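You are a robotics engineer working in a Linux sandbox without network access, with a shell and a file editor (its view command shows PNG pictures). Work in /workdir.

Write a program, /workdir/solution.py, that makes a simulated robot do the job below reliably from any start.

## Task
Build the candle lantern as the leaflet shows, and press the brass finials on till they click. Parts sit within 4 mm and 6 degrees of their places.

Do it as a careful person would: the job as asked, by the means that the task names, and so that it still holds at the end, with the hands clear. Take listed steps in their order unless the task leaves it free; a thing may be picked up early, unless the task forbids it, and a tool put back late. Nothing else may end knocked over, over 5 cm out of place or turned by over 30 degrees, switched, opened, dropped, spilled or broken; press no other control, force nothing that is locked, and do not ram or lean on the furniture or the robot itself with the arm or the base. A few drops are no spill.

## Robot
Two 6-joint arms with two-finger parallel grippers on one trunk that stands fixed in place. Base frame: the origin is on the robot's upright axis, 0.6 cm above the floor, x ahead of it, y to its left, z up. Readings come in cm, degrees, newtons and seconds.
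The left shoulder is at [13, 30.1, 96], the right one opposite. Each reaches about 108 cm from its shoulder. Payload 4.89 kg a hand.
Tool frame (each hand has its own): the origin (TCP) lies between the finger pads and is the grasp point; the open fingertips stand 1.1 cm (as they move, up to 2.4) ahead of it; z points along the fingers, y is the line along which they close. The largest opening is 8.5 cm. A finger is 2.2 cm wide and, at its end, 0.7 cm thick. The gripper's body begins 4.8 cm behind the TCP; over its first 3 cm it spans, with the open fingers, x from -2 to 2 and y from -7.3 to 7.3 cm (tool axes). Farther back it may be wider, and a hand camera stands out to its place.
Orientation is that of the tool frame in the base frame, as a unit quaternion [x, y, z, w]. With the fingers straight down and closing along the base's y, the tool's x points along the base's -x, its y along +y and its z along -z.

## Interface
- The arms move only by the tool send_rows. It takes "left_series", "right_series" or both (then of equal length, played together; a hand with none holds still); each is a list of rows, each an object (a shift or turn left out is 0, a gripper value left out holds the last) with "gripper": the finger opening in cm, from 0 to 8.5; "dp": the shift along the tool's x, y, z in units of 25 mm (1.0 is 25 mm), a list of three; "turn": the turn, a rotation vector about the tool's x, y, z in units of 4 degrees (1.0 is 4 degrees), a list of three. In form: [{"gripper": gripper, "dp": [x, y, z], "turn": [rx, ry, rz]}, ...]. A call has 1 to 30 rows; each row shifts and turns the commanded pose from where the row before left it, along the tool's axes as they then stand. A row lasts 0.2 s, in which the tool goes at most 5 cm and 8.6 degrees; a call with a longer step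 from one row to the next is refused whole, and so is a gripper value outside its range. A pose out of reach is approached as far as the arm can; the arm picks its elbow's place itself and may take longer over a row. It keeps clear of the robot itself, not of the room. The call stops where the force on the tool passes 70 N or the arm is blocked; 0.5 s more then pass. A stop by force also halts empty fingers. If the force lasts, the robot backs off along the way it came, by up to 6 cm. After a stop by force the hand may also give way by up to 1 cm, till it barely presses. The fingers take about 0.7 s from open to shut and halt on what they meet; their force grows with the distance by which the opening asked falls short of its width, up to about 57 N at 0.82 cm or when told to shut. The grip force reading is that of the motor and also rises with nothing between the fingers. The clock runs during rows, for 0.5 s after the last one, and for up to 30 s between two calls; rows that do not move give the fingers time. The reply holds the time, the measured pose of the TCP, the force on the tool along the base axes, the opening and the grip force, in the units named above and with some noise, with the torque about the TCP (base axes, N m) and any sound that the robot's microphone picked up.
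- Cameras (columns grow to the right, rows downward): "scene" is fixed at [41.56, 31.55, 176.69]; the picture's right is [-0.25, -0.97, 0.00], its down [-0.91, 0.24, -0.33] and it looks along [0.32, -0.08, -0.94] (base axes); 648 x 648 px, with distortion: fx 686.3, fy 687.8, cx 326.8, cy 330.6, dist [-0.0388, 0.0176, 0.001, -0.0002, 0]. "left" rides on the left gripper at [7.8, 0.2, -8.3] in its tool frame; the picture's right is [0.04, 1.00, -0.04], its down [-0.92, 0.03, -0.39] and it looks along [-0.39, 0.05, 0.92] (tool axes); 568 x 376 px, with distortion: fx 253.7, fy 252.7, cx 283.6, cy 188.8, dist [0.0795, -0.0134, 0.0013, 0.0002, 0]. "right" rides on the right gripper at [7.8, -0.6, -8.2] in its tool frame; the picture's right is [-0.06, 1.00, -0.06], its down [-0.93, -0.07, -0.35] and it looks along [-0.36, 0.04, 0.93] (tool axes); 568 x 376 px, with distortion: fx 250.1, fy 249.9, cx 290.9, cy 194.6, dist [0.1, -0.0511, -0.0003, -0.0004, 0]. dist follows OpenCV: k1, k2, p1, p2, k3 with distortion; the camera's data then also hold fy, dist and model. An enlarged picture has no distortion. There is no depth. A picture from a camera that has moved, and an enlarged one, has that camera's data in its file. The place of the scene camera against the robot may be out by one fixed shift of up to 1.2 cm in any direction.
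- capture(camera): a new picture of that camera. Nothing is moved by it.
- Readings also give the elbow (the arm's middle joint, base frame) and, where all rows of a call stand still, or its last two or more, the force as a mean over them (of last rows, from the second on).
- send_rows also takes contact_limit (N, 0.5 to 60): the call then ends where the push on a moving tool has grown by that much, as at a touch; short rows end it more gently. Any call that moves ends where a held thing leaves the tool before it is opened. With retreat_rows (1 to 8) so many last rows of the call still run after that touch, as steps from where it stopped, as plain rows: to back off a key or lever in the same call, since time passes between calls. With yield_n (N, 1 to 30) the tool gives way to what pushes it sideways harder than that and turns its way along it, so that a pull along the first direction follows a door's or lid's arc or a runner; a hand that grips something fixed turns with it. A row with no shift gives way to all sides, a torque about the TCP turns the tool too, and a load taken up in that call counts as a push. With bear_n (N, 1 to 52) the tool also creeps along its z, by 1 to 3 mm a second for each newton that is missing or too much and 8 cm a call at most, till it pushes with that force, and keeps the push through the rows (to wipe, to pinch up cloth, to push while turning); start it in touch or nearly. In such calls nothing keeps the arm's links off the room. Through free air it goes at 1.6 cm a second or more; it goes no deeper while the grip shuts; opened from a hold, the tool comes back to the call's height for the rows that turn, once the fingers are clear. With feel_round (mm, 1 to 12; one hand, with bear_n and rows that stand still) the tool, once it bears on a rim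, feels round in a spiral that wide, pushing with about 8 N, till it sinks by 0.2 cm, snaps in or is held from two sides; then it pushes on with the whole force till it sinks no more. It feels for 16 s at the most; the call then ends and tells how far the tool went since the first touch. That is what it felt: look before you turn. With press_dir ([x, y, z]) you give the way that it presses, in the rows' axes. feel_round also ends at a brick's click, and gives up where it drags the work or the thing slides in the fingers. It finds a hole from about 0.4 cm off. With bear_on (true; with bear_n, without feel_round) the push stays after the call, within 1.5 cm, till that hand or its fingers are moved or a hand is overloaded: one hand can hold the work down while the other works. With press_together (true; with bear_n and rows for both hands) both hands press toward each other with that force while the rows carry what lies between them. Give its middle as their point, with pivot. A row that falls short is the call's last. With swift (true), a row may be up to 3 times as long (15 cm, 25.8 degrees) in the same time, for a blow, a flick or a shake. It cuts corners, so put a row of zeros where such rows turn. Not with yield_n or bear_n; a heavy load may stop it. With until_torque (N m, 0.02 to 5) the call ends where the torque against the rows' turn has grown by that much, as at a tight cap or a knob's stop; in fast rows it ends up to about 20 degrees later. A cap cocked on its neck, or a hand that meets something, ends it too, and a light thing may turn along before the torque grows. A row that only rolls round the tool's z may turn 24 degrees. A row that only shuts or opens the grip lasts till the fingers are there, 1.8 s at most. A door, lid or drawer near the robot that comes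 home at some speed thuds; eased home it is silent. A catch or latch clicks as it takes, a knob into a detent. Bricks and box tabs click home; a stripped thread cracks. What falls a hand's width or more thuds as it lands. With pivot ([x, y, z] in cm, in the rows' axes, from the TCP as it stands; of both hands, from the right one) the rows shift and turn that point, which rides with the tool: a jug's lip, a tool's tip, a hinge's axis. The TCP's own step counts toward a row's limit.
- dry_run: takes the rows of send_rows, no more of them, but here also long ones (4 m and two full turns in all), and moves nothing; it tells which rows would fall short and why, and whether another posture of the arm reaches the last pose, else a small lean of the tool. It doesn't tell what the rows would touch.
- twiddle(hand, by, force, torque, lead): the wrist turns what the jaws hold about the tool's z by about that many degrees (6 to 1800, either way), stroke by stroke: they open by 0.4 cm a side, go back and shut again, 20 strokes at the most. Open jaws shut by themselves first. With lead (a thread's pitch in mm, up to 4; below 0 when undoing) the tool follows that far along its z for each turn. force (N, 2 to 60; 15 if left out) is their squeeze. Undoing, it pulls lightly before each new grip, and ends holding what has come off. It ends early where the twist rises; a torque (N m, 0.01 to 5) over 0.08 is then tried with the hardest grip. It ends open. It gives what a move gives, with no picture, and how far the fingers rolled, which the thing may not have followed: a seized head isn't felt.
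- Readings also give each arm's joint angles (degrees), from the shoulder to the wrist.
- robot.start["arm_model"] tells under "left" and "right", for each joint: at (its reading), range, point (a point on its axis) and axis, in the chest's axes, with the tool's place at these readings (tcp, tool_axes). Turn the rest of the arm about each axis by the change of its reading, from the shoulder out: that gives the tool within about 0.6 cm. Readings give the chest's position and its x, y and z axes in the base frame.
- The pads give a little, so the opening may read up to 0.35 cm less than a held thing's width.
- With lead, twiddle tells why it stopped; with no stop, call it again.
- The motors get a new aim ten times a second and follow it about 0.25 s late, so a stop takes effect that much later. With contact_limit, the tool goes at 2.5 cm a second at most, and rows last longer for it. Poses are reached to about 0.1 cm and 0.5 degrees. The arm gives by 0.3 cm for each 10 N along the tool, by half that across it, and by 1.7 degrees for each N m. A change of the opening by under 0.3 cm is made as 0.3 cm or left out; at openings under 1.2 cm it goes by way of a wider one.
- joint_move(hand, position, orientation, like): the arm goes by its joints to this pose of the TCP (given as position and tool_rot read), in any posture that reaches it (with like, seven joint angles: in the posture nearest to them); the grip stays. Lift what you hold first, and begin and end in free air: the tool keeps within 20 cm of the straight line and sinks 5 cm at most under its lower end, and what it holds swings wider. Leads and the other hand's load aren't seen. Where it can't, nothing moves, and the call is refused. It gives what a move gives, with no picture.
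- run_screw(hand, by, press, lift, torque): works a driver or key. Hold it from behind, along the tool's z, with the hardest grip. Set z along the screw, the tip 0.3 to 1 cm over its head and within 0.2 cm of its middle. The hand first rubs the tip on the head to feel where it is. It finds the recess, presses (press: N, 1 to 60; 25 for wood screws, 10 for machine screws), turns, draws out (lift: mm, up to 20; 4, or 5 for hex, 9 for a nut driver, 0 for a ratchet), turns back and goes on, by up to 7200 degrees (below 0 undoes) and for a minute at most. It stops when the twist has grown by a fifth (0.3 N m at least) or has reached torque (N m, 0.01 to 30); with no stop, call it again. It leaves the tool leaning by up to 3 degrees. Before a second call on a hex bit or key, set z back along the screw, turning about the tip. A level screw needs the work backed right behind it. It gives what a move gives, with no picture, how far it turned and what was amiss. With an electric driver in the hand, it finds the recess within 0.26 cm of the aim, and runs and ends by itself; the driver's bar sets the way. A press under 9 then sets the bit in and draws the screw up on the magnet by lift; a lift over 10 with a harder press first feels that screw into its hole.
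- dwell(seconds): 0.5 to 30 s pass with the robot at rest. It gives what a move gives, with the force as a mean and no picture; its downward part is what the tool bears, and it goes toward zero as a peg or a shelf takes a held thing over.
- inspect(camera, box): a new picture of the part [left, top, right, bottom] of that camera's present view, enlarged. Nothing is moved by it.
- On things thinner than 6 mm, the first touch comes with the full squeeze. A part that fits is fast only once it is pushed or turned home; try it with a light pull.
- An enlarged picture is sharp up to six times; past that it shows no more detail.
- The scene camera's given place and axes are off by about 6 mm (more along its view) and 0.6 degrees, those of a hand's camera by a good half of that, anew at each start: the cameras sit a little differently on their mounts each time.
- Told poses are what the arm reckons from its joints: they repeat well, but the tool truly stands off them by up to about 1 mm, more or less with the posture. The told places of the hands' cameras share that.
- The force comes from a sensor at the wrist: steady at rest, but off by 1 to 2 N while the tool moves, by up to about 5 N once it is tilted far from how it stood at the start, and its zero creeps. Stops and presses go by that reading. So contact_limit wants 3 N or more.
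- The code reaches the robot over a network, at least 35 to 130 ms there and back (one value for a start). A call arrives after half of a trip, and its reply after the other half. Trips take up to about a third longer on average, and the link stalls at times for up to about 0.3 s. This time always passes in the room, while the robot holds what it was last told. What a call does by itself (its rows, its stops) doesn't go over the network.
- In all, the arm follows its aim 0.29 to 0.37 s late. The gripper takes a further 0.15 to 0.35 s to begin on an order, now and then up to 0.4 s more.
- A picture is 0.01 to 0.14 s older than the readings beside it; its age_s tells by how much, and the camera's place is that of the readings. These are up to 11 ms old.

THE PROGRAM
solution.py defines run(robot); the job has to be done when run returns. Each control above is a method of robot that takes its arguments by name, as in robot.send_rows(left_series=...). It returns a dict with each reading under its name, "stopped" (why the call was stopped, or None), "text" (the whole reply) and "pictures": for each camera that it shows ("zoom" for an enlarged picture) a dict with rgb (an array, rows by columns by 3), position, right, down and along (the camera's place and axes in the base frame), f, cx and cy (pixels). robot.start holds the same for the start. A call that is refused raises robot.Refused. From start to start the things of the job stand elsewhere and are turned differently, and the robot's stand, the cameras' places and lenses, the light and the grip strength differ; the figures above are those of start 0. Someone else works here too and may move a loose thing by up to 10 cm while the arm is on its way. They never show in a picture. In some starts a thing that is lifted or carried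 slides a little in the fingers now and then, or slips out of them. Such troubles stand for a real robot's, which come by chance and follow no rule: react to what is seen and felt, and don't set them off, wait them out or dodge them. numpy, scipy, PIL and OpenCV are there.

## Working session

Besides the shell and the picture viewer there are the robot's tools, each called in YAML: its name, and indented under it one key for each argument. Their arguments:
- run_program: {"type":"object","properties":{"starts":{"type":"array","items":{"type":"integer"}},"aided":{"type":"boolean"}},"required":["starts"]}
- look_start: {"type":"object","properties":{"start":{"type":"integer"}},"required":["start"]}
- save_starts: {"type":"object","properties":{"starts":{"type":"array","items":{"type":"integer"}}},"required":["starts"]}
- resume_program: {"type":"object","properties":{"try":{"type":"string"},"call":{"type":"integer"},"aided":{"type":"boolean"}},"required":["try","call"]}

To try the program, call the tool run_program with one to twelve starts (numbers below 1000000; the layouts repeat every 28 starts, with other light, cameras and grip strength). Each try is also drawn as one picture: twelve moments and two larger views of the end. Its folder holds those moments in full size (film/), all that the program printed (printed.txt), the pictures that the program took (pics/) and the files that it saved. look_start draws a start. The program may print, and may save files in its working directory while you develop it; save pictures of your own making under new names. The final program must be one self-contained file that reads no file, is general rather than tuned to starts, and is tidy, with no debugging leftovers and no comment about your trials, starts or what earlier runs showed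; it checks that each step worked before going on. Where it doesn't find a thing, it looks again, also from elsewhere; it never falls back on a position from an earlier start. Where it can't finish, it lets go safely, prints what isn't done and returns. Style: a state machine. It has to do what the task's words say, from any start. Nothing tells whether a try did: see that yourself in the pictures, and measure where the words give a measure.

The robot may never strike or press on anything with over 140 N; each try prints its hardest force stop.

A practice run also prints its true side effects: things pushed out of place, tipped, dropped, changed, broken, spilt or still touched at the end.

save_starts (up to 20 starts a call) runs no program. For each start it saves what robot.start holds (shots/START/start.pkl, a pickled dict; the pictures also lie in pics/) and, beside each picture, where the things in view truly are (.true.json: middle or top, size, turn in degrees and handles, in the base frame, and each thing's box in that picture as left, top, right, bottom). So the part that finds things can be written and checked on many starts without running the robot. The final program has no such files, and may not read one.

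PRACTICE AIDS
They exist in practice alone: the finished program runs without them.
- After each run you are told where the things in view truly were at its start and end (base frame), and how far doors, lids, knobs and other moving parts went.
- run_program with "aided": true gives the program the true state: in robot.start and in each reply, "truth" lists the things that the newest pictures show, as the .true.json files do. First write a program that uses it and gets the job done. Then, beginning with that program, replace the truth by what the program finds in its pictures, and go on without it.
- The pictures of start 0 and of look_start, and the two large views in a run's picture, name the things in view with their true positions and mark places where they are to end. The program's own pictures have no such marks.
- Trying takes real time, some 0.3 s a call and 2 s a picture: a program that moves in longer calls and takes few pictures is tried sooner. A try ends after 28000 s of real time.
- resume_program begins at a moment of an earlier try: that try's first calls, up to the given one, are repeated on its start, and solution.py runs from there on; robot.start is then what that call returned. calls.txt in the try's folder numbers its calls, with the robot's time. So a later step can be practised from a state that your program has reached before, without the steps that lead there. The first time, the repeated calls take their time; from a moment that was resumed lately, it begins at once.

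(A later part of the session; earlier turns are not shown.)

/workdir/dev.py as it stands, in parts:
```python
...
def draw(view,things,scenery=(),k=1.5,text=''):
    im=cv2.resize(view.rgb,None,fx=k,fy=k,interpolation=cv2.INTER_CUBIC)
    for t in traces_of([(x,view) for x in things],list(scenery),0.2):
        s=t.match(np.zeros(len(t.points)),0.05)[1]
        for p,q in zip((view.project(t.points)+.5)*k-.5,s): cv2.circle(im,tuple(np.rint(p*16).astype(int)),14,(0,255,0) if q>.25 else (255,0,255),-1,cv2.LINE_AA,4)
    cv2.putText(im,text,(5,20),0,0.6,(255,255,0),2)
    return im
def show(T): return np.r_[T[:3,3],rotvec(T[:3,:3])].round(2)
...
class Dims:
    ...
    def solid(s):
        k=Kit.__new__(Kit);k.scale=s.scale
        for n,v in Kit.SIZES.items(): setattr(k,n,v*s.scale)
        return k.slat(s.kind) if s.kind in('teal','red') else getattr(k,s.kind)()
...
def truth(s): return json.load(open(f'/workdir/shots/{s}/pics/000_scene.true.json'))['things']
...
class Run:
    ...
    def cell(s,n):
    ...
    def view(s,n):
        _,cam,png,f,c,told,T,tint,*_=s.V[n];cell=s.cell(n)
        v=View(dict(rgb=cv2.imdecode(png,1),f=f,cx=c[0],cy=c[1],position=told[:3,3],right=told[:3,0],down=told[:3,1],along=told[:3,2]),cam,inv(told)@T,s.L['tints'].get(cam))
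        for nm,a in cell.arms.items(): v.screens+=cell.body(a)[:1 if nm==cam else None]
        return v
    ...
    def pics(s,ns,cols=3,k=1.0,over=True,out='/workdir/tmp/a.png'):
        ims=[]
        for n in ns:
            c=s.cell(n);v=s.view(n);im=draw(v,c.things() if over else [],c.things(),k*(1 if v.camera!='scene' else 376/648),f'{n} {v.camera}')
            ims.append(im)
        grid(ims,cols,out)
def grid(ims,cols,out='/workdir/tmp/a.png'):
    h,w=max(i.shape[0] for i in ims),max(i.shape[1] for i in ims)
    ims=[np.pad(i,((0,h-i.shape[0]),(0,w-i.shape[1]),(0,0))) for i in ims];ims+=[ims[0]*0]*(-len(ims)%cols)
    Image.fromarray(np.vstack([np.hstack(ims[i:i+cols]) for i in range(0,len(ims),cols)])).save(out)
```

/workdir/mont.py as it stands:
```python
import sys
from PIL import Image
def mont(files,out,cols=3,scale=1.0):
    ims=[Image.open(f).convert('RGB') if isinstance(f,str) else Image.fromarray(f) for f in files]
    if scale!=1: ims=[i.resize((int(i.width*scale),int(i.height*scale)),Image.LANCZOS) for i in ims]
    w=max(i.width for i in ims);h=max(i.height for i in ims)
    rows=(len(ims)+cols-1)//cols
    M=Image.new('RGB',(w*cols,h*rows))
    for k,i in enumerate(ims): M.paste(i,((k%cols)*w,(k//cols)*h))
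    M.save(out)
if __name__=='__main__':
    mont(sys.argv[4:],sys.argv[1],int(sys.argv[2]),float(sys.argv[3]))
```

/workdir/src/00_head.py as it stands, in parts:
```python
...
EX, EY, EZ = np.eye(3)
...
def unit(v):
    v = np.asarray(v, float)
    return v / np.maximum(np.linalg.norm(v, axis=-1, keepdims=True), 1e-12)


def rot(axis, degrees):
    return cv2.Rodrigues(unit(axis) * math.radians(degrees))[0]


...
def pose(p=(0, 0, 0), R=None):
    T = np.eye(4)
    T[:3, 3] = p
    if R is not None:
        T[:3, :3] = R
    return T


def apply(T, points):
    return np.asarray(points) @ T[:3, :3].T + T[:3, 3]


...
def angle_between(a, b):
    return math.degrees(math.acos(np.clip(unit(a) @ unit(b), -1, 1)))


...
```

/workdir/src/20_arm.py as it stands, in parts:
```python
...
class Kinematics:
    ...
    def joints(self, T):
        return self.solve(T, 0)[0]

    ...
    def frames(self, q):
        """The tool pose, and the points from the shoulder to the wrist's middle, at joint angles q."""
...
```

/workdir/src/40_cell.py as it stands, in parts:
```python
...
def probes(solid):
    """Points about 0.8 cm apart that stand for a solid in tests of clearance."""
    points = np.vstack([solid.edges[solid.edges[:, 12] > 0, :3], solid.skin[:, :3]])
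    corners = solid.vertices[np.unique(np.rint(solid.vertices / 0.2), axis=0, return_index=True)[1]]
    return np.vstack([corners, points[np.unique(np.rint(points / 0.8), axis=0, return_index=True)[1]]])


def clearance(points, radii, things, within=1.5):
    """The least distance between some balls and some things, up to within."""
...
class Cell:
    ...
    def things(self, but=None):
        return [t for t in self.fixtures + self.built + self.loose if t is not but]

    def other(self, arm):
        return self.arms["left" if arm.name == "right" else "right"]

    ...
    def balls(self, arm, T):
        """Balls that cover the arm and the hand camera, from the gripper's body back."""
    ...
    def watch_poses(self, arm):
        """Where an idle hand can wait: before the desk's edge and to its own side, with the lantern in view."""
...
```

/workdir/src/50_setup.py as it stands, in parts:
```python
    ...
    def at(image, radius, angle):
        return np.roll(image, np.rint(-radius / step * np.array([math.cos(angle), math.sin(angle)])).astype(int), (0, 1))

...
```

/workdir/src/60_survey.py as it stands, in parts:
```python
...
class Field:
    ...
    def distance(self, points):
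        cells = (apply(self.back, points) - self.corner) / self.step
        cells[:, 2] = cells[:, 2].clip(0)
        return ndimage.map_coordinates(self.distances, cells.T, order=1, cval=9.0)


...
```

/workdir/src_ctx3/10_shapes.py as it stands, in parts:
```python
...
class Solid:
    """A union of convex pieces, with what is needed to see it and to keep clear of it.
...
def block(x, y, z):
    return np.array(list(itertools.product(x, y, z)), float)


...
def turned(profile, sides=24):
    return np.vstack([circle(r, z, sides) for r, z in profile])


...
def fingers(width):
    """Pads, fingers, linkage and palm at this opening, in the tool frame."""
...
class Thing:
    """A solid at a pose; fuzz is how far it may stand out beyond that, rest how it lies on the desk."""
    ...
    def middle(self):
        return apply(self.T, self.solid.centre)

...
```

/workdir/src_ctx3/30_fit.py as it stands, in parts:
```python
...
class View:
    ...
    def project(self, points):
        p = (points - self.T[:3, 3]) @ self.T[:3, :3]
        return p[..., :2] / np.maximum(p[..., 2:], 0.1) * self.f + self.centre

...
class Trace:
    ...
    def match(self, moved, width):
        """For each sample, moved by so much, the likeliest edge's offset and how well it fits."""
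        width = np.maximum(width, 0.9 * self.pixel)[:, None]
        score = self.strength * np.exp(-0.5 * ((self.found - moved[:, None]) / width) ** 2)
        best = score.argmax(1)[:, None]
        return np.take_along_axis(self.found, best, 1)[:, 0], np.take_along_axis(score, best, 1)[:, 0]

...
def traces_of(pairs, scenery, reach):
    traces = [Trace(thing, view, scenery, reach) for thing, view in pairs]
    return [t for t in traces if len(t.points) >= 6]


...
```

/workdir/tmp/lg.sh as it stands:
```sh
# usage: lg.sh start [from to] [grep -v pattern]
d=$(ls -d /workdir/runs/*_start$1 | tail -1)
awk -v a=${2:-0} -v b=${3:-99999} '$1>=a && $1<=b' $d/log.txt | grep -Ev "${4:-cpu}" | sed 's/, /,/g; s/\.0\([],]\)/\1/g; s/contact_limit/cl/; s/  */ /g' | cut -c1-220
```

View /workdir/tmp/a.png

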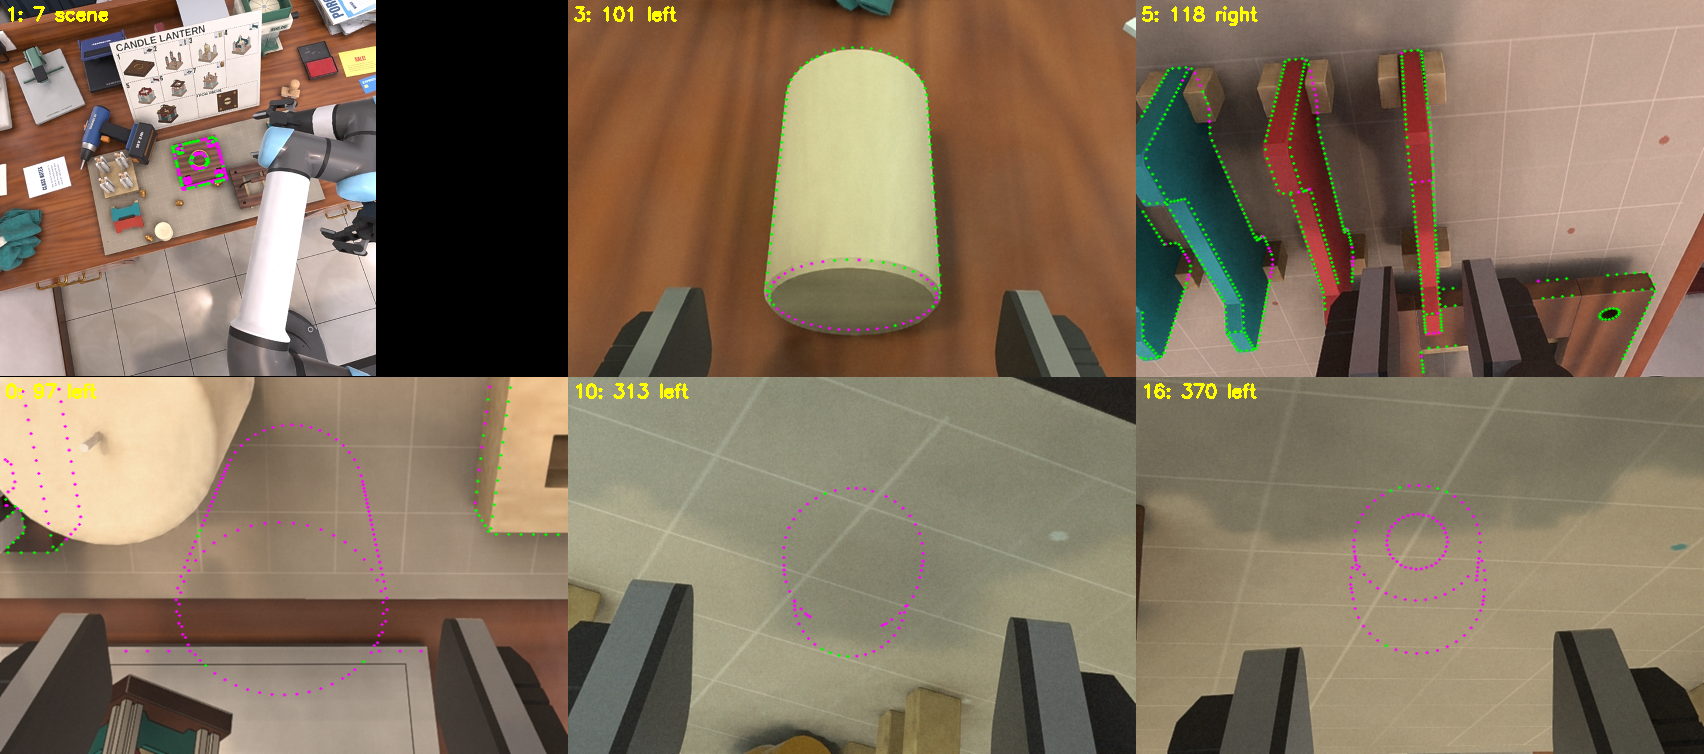

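```bash
cd /workdir && bash tmp/lg.sh 3 | grep -E "wick|TOUCH|move.*candle" | cut -c1-170; cat > tmp/x.py <<'EOF'
from dev import *
for s,n,nm in ((1,7,'left'),(3,221,'right')):
    r=Run(s);c=r.cell(n);a=c.arms[nm];o=c.other(a)
    print(s,a.joints,o.joints,show(a.at),show(o.at))
    print(a.kin.frames(a.joints)[1]);print(o.kin.frames(o.joints)[1])
    b,ra=c.balls(a,a.at);b2,r2=c.balls(o,o.at);b2=np.vstack([b2,o.at[:3,3]]);r2=np.r_[r2,5]
    D=np.linalg.norm(b[:,None]-b2,axis=2)-ra[:,None]-r2;print(D.min(),np.unravel_index(D.argmin(),D.shape),D.shape)
    if s==3:
        for T in c.watch_poses(a): print(show(T),a.kin.joints(T).round(),a.kin.frames(a.kin.joints(T))[1][3:].round().tolist())
r=Run(3);ns=[k for k in r.V if 28<=k<=37];print(ns)
r.pics(ns[-4:],cols=4,over=False,k=.8)
EOF
./py tmp/x.py; ls runs/013_start3/film
```

```text
36 73 wick left [0.01,0.02,0.17,0.24]
47 96 > left 6 {'cl': 6.0} [90.67,6.14,88.57] w 2.28 F [-0.4,0.6,0] {'stopped': "stopped in row 4 (left hand): TOUCH; the commanded pose now lies on the row's line,as far
63 122 > left 6 {'cl': 6.0} [88.99,-3.43,88.61] w 2.28 F [-0.3,0.5,-0.4] {'stopped': "stopped in row 4 (left hand): TOUCH; the commanded pose now lies on the row's line,a
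94 170 > left 6 {'cl': 6.0} [81.1,7.81,88.59] w 2.28 F [-0.4,0.2,0] {'stopped': "stopped in row 4 (left hand): TOUCH; the commanded pose now lies on the row's line,as far
99 176 move left candle candle [60.22,1.8] [30,1.8] [6,67,58,128,150,-93] [12,52,68,143,71,-38] [-0.56,0,6.33,0,150,0]
103 187 > left 11 {'cl': 6.0} [87.92,40.49,79.43] w 6.57 F [-1.1,3.4,-0.3] {'stopped': "stopped in row 11 (left hand): TOUCH; the commanded pose now lies on the row's lin
120 217 move left candle candle [60.97,1.8] [30,1.8] [6,67,58,128,151,-93] [12,52,68,143,71,-38] [-0.56,0,6.33,0,150,0]
124 238 > left 11 {'cl': 6.0} [87.84,40.46,79.42] w 6.51 F [-1.9,4.4,0.3] {'stopped': "stopped in row 11 (left hand): TOUCH; the commanded pose now lies on the row's line
142 268 move left candle candle [61.29,1.8] [30,1.8] [6,67,58,127,151,-92] [25,59,52,127,116,57] [-0.56,0,6.33,0,150,0]
147 289 > left 11 {'cl': 6.0} [87.88,40.27,79.47] w 6.51 F [-2.5,4.1,0.2] {'stopped': "stopped in row 10 (left hand): TOUCH; the commanded pose now lies on the row's line
166 322 move left candle candle [61.36,1.8] [30,1.8] [6,67,58,128,151,-93] [25,59,52,127,116,57] [-0.56,0,6.33,0,150,0]
171 344 > left 11 {'cl': 6.0} [87.86,40.1,79.52] w 6.51 F [-1.3,3.2,-1.3] {'stopped': "stopped in row 10 (left hand): TOUCH; the commanded pose now lies on the row's line
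188 376 move left candle candle [62.14,1.8] [30,1.8] [6,70,48,105,151,-92] [25,59,52,127,116,57] [-0.56,0,6.33,0,150,0]
193 397 > left 11 {'cl': 6.0} [88.21,39.68,79.8] w 6.51 F [-2,4.7,1] {'stopped': "stopped in row 9 (left hand): TOUCH; the commanded pose now lies on the row's line,as fa
210 426 move left candle candle [61.94,1.8] [30,1.8] [6,70,48,105,151,-92] [12,52,68,143,71,-38] [-0.56,0,6.33,0,150,0]
214 445 > left 11 {'cl': 6.0} [88.26,39.61,79.77] w 6.51 F [-1.2,4,0.3] {'stopped': "stopped in row 9 (left hand): TOUCH; the commanded pose now lies on the row's line,as
1 [ 29.   53.1  37.3  87.8 137.5 -76.4] [ 20.1   5.4 108.2 147.6  77.7 -17.5] [  80.26    5.94  104.51 -118.58  -88.65  -58.4 ] [ 57.35  -3.48 108.67 -51.41 136.19  16.68]
[[ -0.496  30.292  96.   ]
 [ 29.233  13.812 121.521]
 [ 35.729  25.531 121.521]
 [ 70.015   6.526 121.247]
 [ 63.519  -5.193 121.247]
 [ 72.253 -10.034 120.794]]
[[  1.393 -29.401  96.   ]
 [  5.149 -28.027 138.312]
 [  9.756 -40.615 138.312]
 [ 43.482 -28.273 122.622]
 [ 38.876 -15.685 122.622]
 [ 46.667 -12.834 128.218]]
2.819113678945074 (np.int64(32), np.int64(0)) (36, 38)
3 [ -4.3 -26.8 127.  128.8  70.  -32.2] [ 30.3  40.6  68.1 106.9 137.9 -77.8] [ 46.6  -23.32 111.73 -41.54 140.42  12.88] [  72.47    8.49   99.16 -120.65  -86.11  -59.19]
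[[  7.004 -28.644  95.98 ]
 [-12.106 -27.207 133.92 ]
 [-13.111 -40.563 133.92 ]
 [ 25.356 -43.455 126.979]
 [ 26.361 -30.099 126.979]
 [ 35.121 -30.758 131.769]]
[[ -0.763  30.426  95.98 ]
 [ 23.117  16.471 128.25 ]
 [ 29.88   28.046 128.25 ]
 [ 61.942   9.31  115.681]
 [ 55.178  -2.264 115.681]
 [ 63.808  -7.307 115.366]]
20.34204179773964 (np.int64(0), np.int64(32)) (37, 38)
[ 54.45 -18.16 108.02 -41.89 141.7   12.45] [  5.  -9. 121. 142.  75. -24.] [[36.0, -39.0, 123.0], [35.0, -26.0, 123.0], [43.0, -25.0, 128.0]]
[ 51.4  -12.51 108.02 -29.29 144.38   8.7 ] [ 17.  -7. 120. 146.  87.  -5.] [[35.0, -33.0, 123.0], [31.0, -20.0, 123.0], [39.0, -18.0, 128.0]]
[ 58.43 -23.2  108.02 -54.3  138.08  16.14] [ -5.  -5. 116. 135.  66. -43.] [[38.0, -45.0, 124.0], [40.0, -31.0, 124.0], [49.0, -32.0, 128.0]]
[ 46.61 -23.37 111.75 -41.54 140.52  12.84] [ -4. -27. 127. 129.  70. -32.] [[25.0, -43.0, 127.0], [26.0, -30.0, 127.0], [35.0, -31.0, 132.0]]
[ 42.78 -16.28 111.75 -29.04 143.16   8.98] [ 15. -25. 127. 137.  86.  -6.] [[26.0, -37.0, 126.0], [22.0, -24.0, 126.0], [30.0, -22.0, 132.0]]
[ 51.62 -29.69 111.75 -53.85 136.95  16.65] [-17. -20. 121. 120.  61. -55.] [[29.0, -49.0, 129.0], [33.0, -36.0, 129.0], [42.0, -39.0, 132.0]]
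[ 37.02 -29.74 115.7  -41.12 139.1   13.3 ] [-30. -51. 127.  94.  59. -57.] [[10.0, -44.0, 132.0], [17.0, -33.0, 132.0], [25.0, -37.0, 135.0]]
[ 32.23 -20.89 115.7  -28.74 141.7    9.3 ] [  9. -48. 130. 117.  82. -12.] [[13.0, -41.0, 130.0], [11.0, -28.0, 130.0], [19.0, -26.0, 135.0]]
[ 43.28 -37.63 115.7  -53.32 135.58  17.25] [-40. -36. 120.  89.  54. -82.] [[17.0, -51.0, 134.0], [25.0, -41.0, 134.0], [33.0, -47.0, 135.0]]
[ 25.58 -37.33 119.56 -40.63 137.45  13.83] [-115.  -60.  107.   13.   71. -154.] [[10.0, -34.0, 144.0], [22.0, -40.0, 144.0], [18.0, -48.0, 139.0]]
[ 19.64 -26.38 119.56 -28.4  139.99   9.67] [ -0. -70. 125.  90.  76. -19.] [[-2.0, -42.0, 133.0], [-2.0, -29.0, 133.0], [6.0, -29.0, 139.0]]
[ 33.33 -47.09 119.56 -52.69 133.99  17.94] [ -79.  -41.  109.   46.   59. -128.] [[8.0, -51.0, 143.0], [21.0, -48.0, 143.0], [23.0, -57.0, 139.0]]
[29, 31, 32, 33, 34, 36]
00_0s.png
01_23s.png
02_68s.png
03_93s.png
04_112s.png
05_141s.png
06_167s.png
07_211s.png
08_263s.png
09_336s.png
10_397s.png
11_469s.png
```

View /workdir/tmp/a.png

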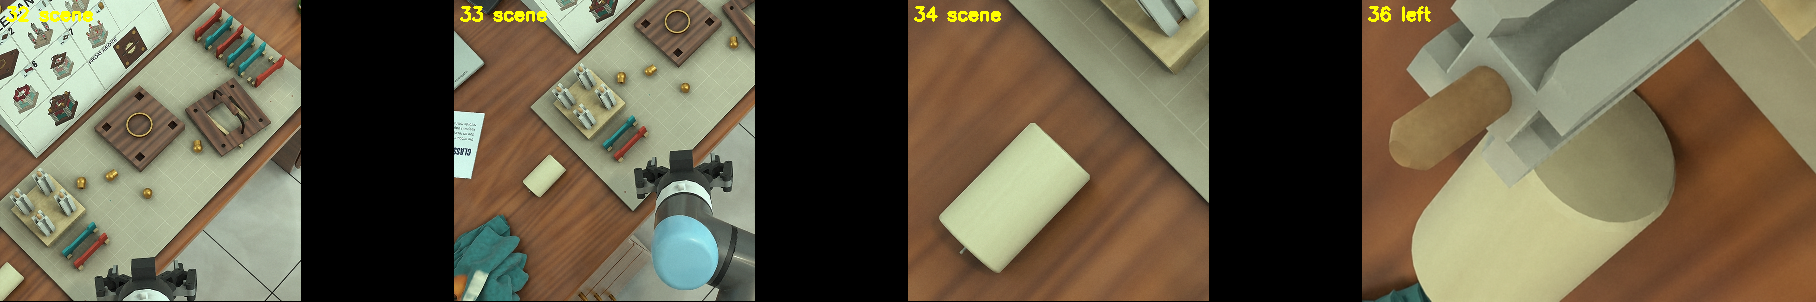

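```bash
cd /workdir && cat > tmp/x.py <<'EOF'
from dev import *
im=np.array(Image.open('runs/013_start3/film/10_397s.png').convert('RGB'));print(im.shape)
r=Run(3)
ims=[cv2.resize(im[200:600,0:400],None,fx=2,fy=2,interpolation=cv2.INTER_CUBIC)]
grid(ims,1)
c=r.cell(191);a=c.arms['left'];print(show(a.at),a.joints,a.at[:3,:3]);print([(t.kind,t.middle.round(1).tolist()) for t in c.things() if t.kind in('rack','candle')],c.table)
print(a.kin.frames(a.joints)[1])
EOF
./py tmp/x.py; bash tmp/lg.sh 3 188 195
```

```text
(400, 640, 3)
[ 88.29  37.32  80.89 -98.26 -74.23 -43.73] [  8.6  70.2  42.6  95.2 150.6 -86.9] [[ 0.282  0.959 -0.015]
 [ 0.452 -0.119  0.884]
 [ 0.846 -0.256 -0.467]]
[('rack', [90.0, 27.3, 78.0]), ('candle', [88.4, 44.2, 78.1])] 76.83179941423403
[[  3.995  28.745  95.98 ]
 [ 43.534  22.766 110.377]
 [ 45.539  36.02  110.377]
 [ 81.273  30.616  95.185]
 [ 79.268  17.361  95.185]
 [ 88.693  15.936  92.161]]
188 376 stock 14 [] []
188 376 move left candle candle [62.14,1.8] [30,1.8] [6,70,48,105,151,-92] [25,59,52,127,116,57] [-0.56,0,6.33,0,150,0]
189 389 > right 3 [58.42,-23.18,108.03] w 8.52 F [-0.1,0.5,-0.2] 
190 394 > left 20 [88.29,37.32,80.89] w 6.51 F [-1.5,1.7,-2.2] 
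191 394 refit candle 0.25 [0.98,122] [0.03,0.07,0.2,0.16,-0.37,-0]
192 395 > left 1 [88.24,37.08,80.93] w 6.51 F [-1.1,2,-2.4] 
193 397 > left 11 {'cl': 6.0} [88.21,39.68,79.8] w 6.51 F [-2,4.7,1] {'stopped': "stopped in row 9 (left hand): TOUCH; the commanded pose now lies on the row's line,as far along 
194 399 > left 3 [88.22,36.94,80.66] w 6.51 F [-1.3,2.2,-2.8] 
194 399 SETBACK the fingers touched something on their way to the candle
195 407 > left 19 {'cl': 15.0} [88.19,37.05,98.9] w 6.51 F [-1.3,1.8,-3] 
```

View /workdir/tmp/a.png

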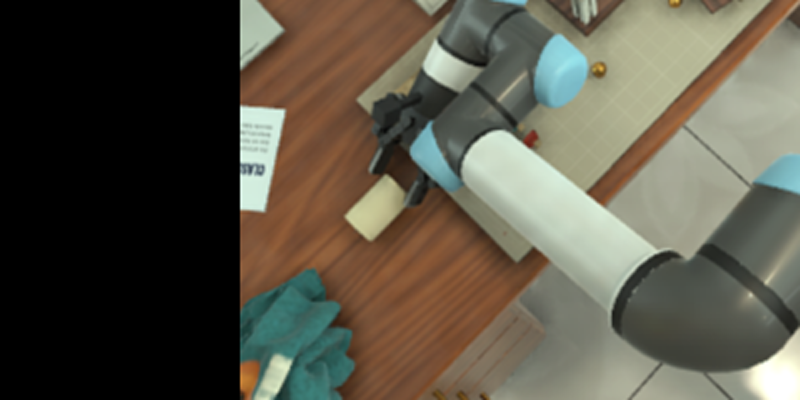

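```bash
cd /workdir && cat > tmp/x.py <<'EOF'
from dev import *
r=Run(3)
for n,p in ((101,[87.92,40.49,79.43]),(122,[87.84,40.46,79.42]),(145,[87.88,40.27,79.47]),(169,[87.86,40.1,79.52]),(191,[88.21,39.68,79.8]),(212,[88.26,39.61,79.77])):
    c=r.cell(n);a=c.arms['left'];T=pose(p,a.at[:3,:3]);H=Thing(fingers(6.5),T);P=apply(T,probes(H.solid))
    out=[(t.kind,round(clearance(P,0.,[t],4),2)) for t in c.things()+c.ground if clearance(P,0.,[t],4)<4]
    print(T[2,1].round(2),out,[f.distance(P).min().round(2) for f in c.fields],P[P[:,2].argmin()])
print(apply(c.mat,c.ground[1].solid.vertices))
print([(t['name'],t.get('middle'),t.get('size')) for t in truth(3) if 'candle' in t['name']])
r.pics([k for k in r.V if 105<k<121],cols=4,over=False,k=.8)
EOF
./py tmp/x.py
```

```text
0.01 [('rack', 1.52), ('teal', 0.82), ('red', 1.31), ('candle', 0.88), ('', 1.86), ('', 1.98)] [np.float64(4.21), np.float64(11.92)] [84.131 41.933 77.594]
0.0 [('rack', 1.42), ('teal', 0.73), ('red', 1.17), ('candle', 0.84), ('', 1.88), ('', 1.94)] [np.float64(4.13), np.float64(12.01)] [84.055 41.949 77.614]
0.0 [('rack', 1.43), ('teal', 0.95), ('red', 1.16), ('candle', 0.88), ('', 1.94), ('', 1.98)] [np.float64(3.95), np.float64(12.06)] [84.072 41.711 77.674]
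-0.0 [('rack', 1.46), ('teal', 0.87), ('red', 1.08), ('candle', 0.89), ('', 1.98), ('', 2.04)] [np.float64(4.2), np.float64(12.19)] [91.898 40.599 77.716]
-0.26 [('rack', 0.81), ('teal', 1.92), ('red', 2.62), ('candle', 0.82), ('', 1.32), ('', 1.18)] [np.float64(5.97), np.float64(12.21)] [91.663 40.244 77.049]
-0.26 [('rack', 0.79), ('teal', 2.08), ('red', 2.59), ('candle', 0.85), ('', 1.28), ('', 1.15)] [np.float64(5.94), np.float64(12.2)] [91.702 40.189 77.008]
[[ 59.134 -28.195  74.832]
 [ 59.134 -28.195  76.832]
 [ 69.927  39.45   74.832]
 [ 69.927  39.45   76.832]
 [ 89.253 -33.     74.832]
 [ 89.253 -33.     76.832]
 [100.046  34.644  74.832]
 [100.046  34.644  76.832]]
[('pillar candle', None, [4.7, 4.7, 7.4])]
```

View /workdir/tmp/a.png

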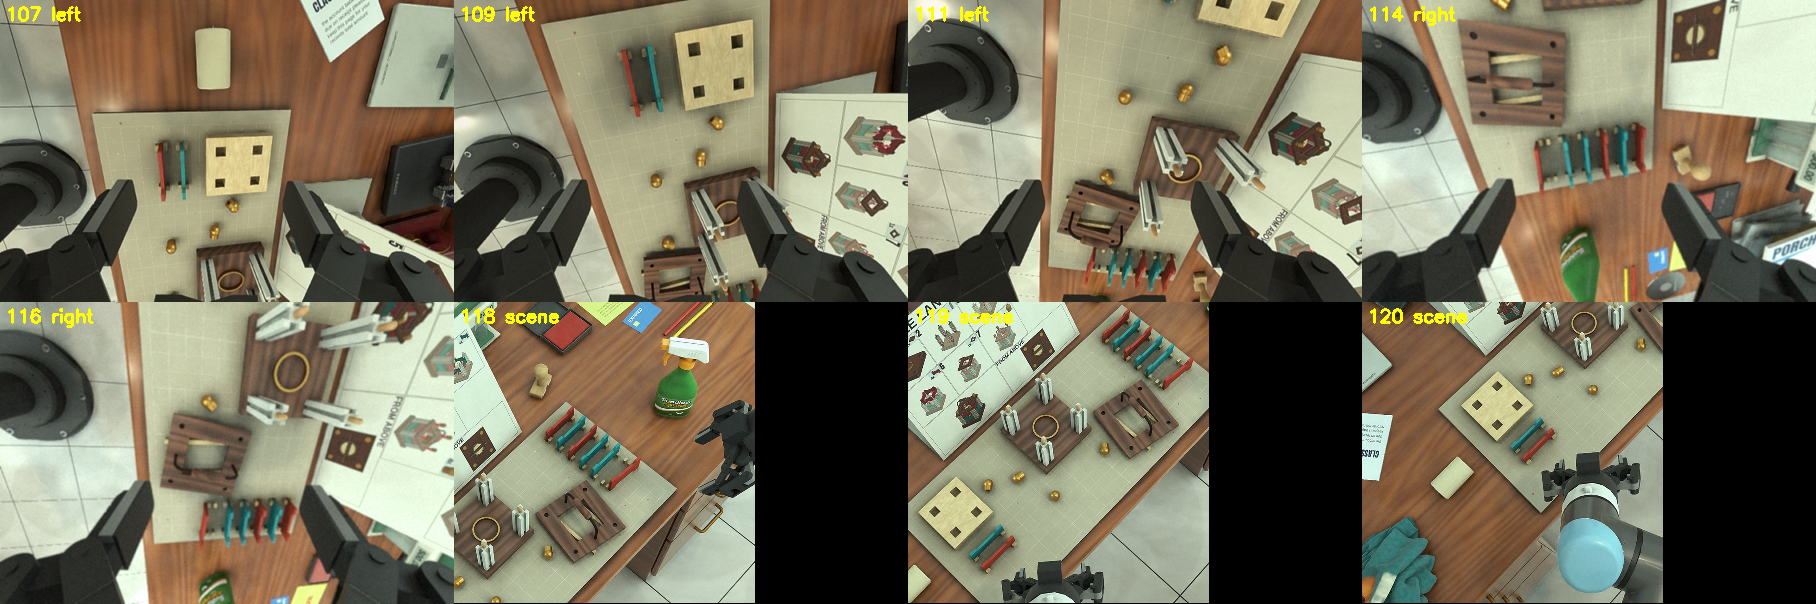

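```bash
cd /workdir && cat > tmp/x.py <<'EOF'
from dev import *
r=Run(3)
for n,p in ((101,[87.92,40.49,79.43]),(122,[87.84,40.46,79.42]),(145,[87.88,40.27,79.47]),(169,[87.86,40.1,79.52]),(191,[88.21,39.68,79.8]),(212,[88.26,39.61,79.77])):
    c=r.cell(n);a=c.arms['left'];T=pose(p,a.at[:3,:3]);rk=[t for t in c.things() if t.kind=='rack'][0]
    V=apply(rk.T,rk.solid.vertices);V=V[V[:,2]>78];V=V[np.argsort(-V[:,1])[:2]];E=apply(inv(T),V)
    print(n,E.round(2).tolist(),a.kin.joints(T).round())
# side pictures of the gripper
r=Run(0);ims=[]
for n in [k for k in r.V if r.V[k][1]=='right'][8:60:9]:
    c=r.cell(n);v=r.view(n);a=c.arms['left'];v.screens=[]
    ims.append(draw(v,[Thing(fingers(round(a.width,1)),a.at)],[],1,str(n)))
grid(ims,3)
EOF
./py tmp/x.py
```

```text
101 [[-4.01, -1.56, -6.37], [-4.23, 9.36, -6.6]] [  6.  66.  58. 126. 150. -92.]
122 [[-3.88, -1.46, -6.41], [-4.05, 9.47, -6.62]] [  7.  66.  58. 126. 151. -92.]
145 [[-3.8, -1.64, -6.22], [-4.02, 9.29, -6.59]] [  7.  67.  57. 124. 152. -90.]
169 [[-3.8, -1.58, -6.04], [-3.96, 9.35, -6.35]] [  7.  66.  58. 124. 151. -90.]
191 [[-4.3, -1.72, -5.34], [-2.02, 8.84, -6.98]] [  7.  70.  46. 101. 151. -90.]
212 [[-4.28, -1.83, -5.25], [-2.02, 8.73, -6.97]] [  7.  70.  45. 100. 151. -89.]
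```

View /workdir/tmp/a.png

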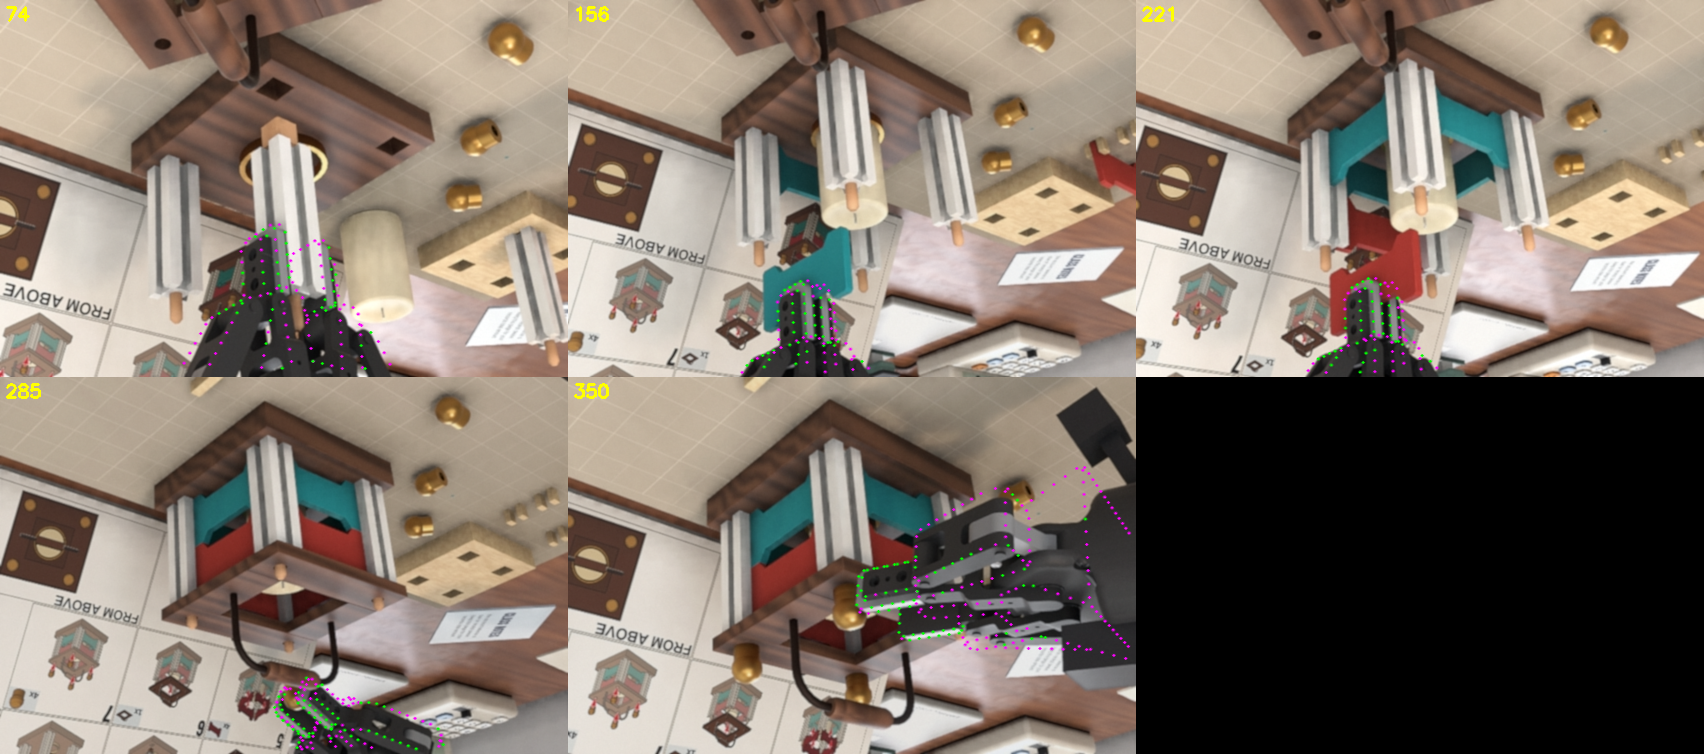

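```bash
cd /workdir && cat > tmp/x.py <<'EOF'
from dev import *
B=Solid([(block((-5.6,-3.0),(-2.1,2.1),(-13,-8.6)),'')],spacing=.2)
C=[]
for s in (0,3,5,10,16):
    r=Run(s)
    for n,v in r.V.items():
        for nm,(at,q,w) in v[8].items():
            if nm==v[1]: continue
            T=v[6];p=(apply(at,B.vertices)-T[:3,3])@T[:3,:3];px=p[:,:2]/p[:,2:]*v[3]+v[4];sz=(648,648) if v[1]=='scene' else (568,376)
            d=unit(apply(inv(at),T[:3,3])-B.centre)
            if (px>10).all() and (px<np.array(sz)-10).all() and p[:,2].min()>0 and d[0]<0.3: C.append((v[3]/p[:,2].mean(),s,n,nm,d))
C.sort(key=lambda c:-c[0]);sel=[]
for c in C:
    if all(angle_between(c[4],x[4])>18 for x in sel): sel.append(c)
ims=[];pickle.dump(sel,open('tmp/sel.pkl','wb'))
for sc,s,n,nm,d in sel[:8]:
    print(round(sc,1),s,n,nm,d);r=Run(s);c=r.cell(n);v=r.view(n);v.screens=[];t=Thing(B,c.arms[nm].at);k=22/sc
    im=draw(v,[t],[],k);x,y=(v.project(t.middle)*k).astype(int);im=np.pad(im,((220,220),(220,220),(0,0)))[y:y+440,x:x+440];ims.append((255*(im/255)**.6).astype(np.uint8))
grid(ims,4)
EOF
./py tmp/x.py
```

```text
24.2 5 138 left [-0.441 -0.465 -0.767]
21.3 10 327 right [-0.551  0.307 -0.776]
20.0 16 326 left [ 0.129 -0.067 -0.989]
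19.5 16 34 left [-0.61  -0.087 -0.787]
10.8 10 1 right [ 0.258  0.325 -0.91 ]
8.2 16 1 right [ 0.116  0.689 -0.716]
```

View /workdir/tmp/a.png

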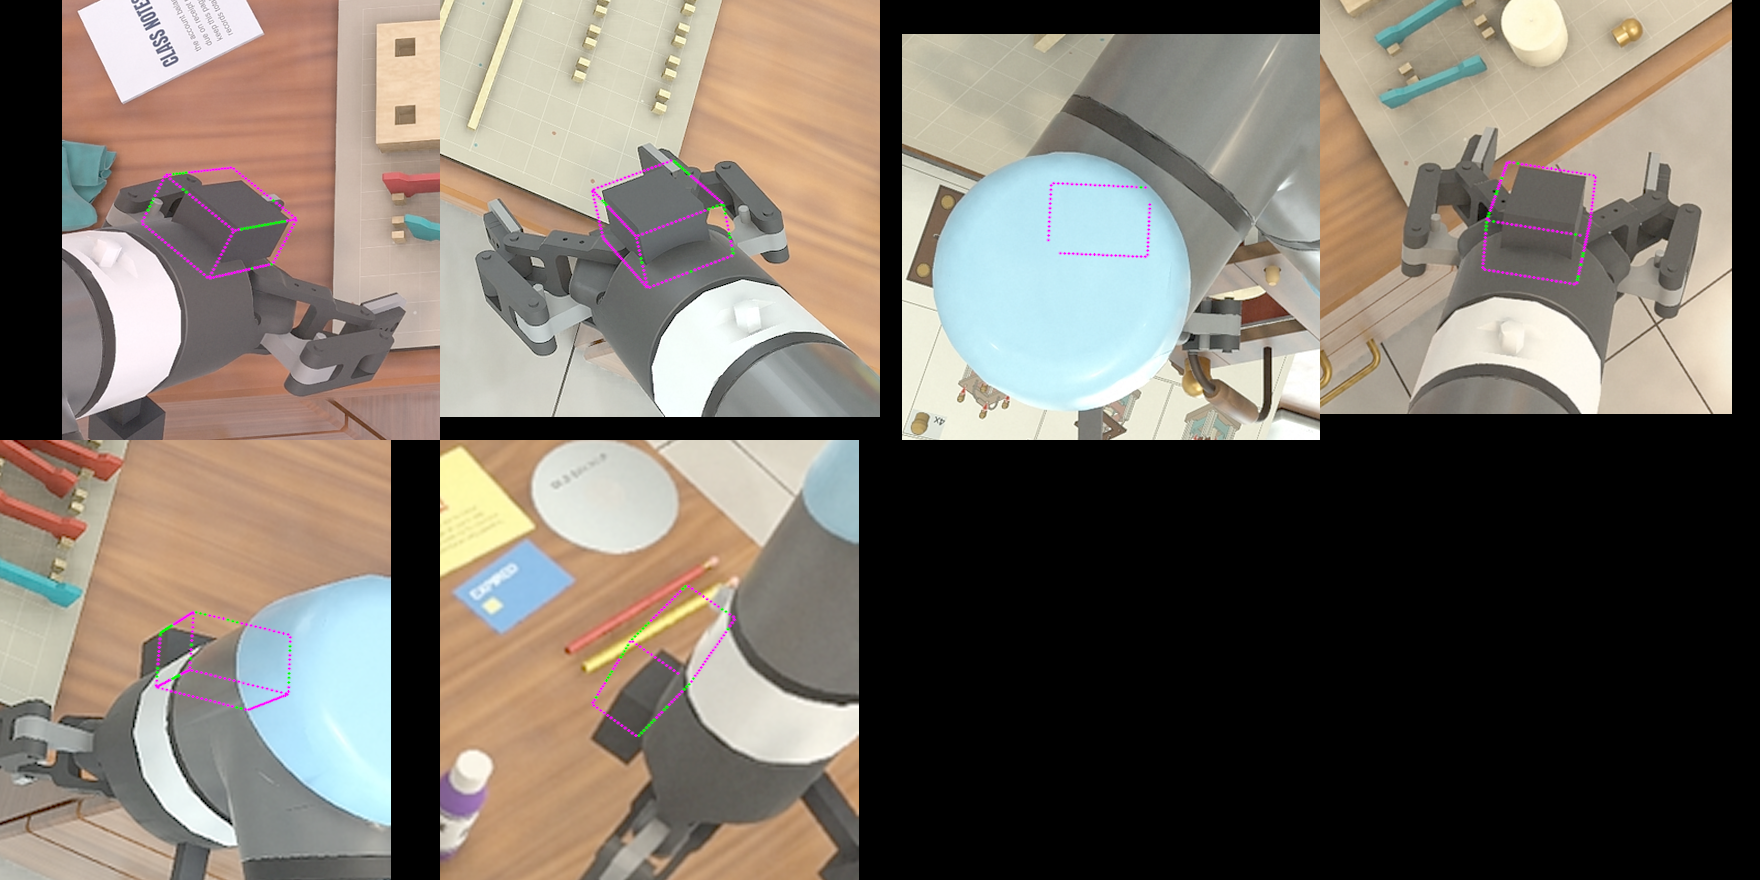

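```bash
cd /workdir && cat > tmp/x.py <<'EOF'
from dev import *
sel=[(5,138,'left'),(10,327,'right'),(16,34,'left'),(10,1,'right'),(16,1,'right'),(0,350,'left')]
VS=[]
for s,n,nm in sel:
    r=Run(s);c=r.cell(n);v=r.view(n);v.screens=[]
    if n==1: v.T=v.told@r.L['corrections']['scene']
    VS.append((v,c.arms[nm].at))
body=Solid([(turned([(3.75,-25),(3.75,-10.3),(2.2,-8.3)]),'')],spacing=3)
def mk(p): return Solid([(apply(pose((p[0],0,p[1]),rot(EY,p[5])),block((-p[2],p[2]),(-p[3],p[3]),(-p[4],p[4]))),'')],spacing=.2)
def score(p,w):
    B=mk(p);tot=0
    for v,T in VS:
        for t in traces_of([(Thing(B,T),v)],[Thing(body,T)],.6): tot+=t.match(np.zeros(len(t.points)),w)[1].mean()
    return tot
p=np.array([-4,-9.3,1.5,1.75,2.5,0]);rng=np.random.default_rng(0)
for w in (.3,.15):
    b=score(p,w)
    for i in range(500):
        q=p+rng.normal(size=6)*np.array([1,1,1,.5,1,10])*w*(rng.random(6)<.5);s=score(q,w)
        if s>b: p,b=q,s
    print(p,b)
ims=[]
for v,T in VS:
    t=Thing(mk(p),T);k=24*np.linalg.norm(t.middle-v.T[:3,3])/v.f
    im=draw(v,[t],[Thing(body,T)],k);x,y=(v.project(t.middle)*k).astype(int);im=np.pad(im,((220,420),(220,420),(0,0)))[y:y+440,x:x+440];ims.append((255*(im/255)**.6).astype(np.uint8))
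grid(ims,3)
EOF
./py tmp/x.py
```

```text
[ -4.248 -10.225   1.095   1.579   1.819   1.445] 4.185812449455545
[ -4.266 -10.225   1.045   1.566   1.847   1.445] 3.7384100421893605
```

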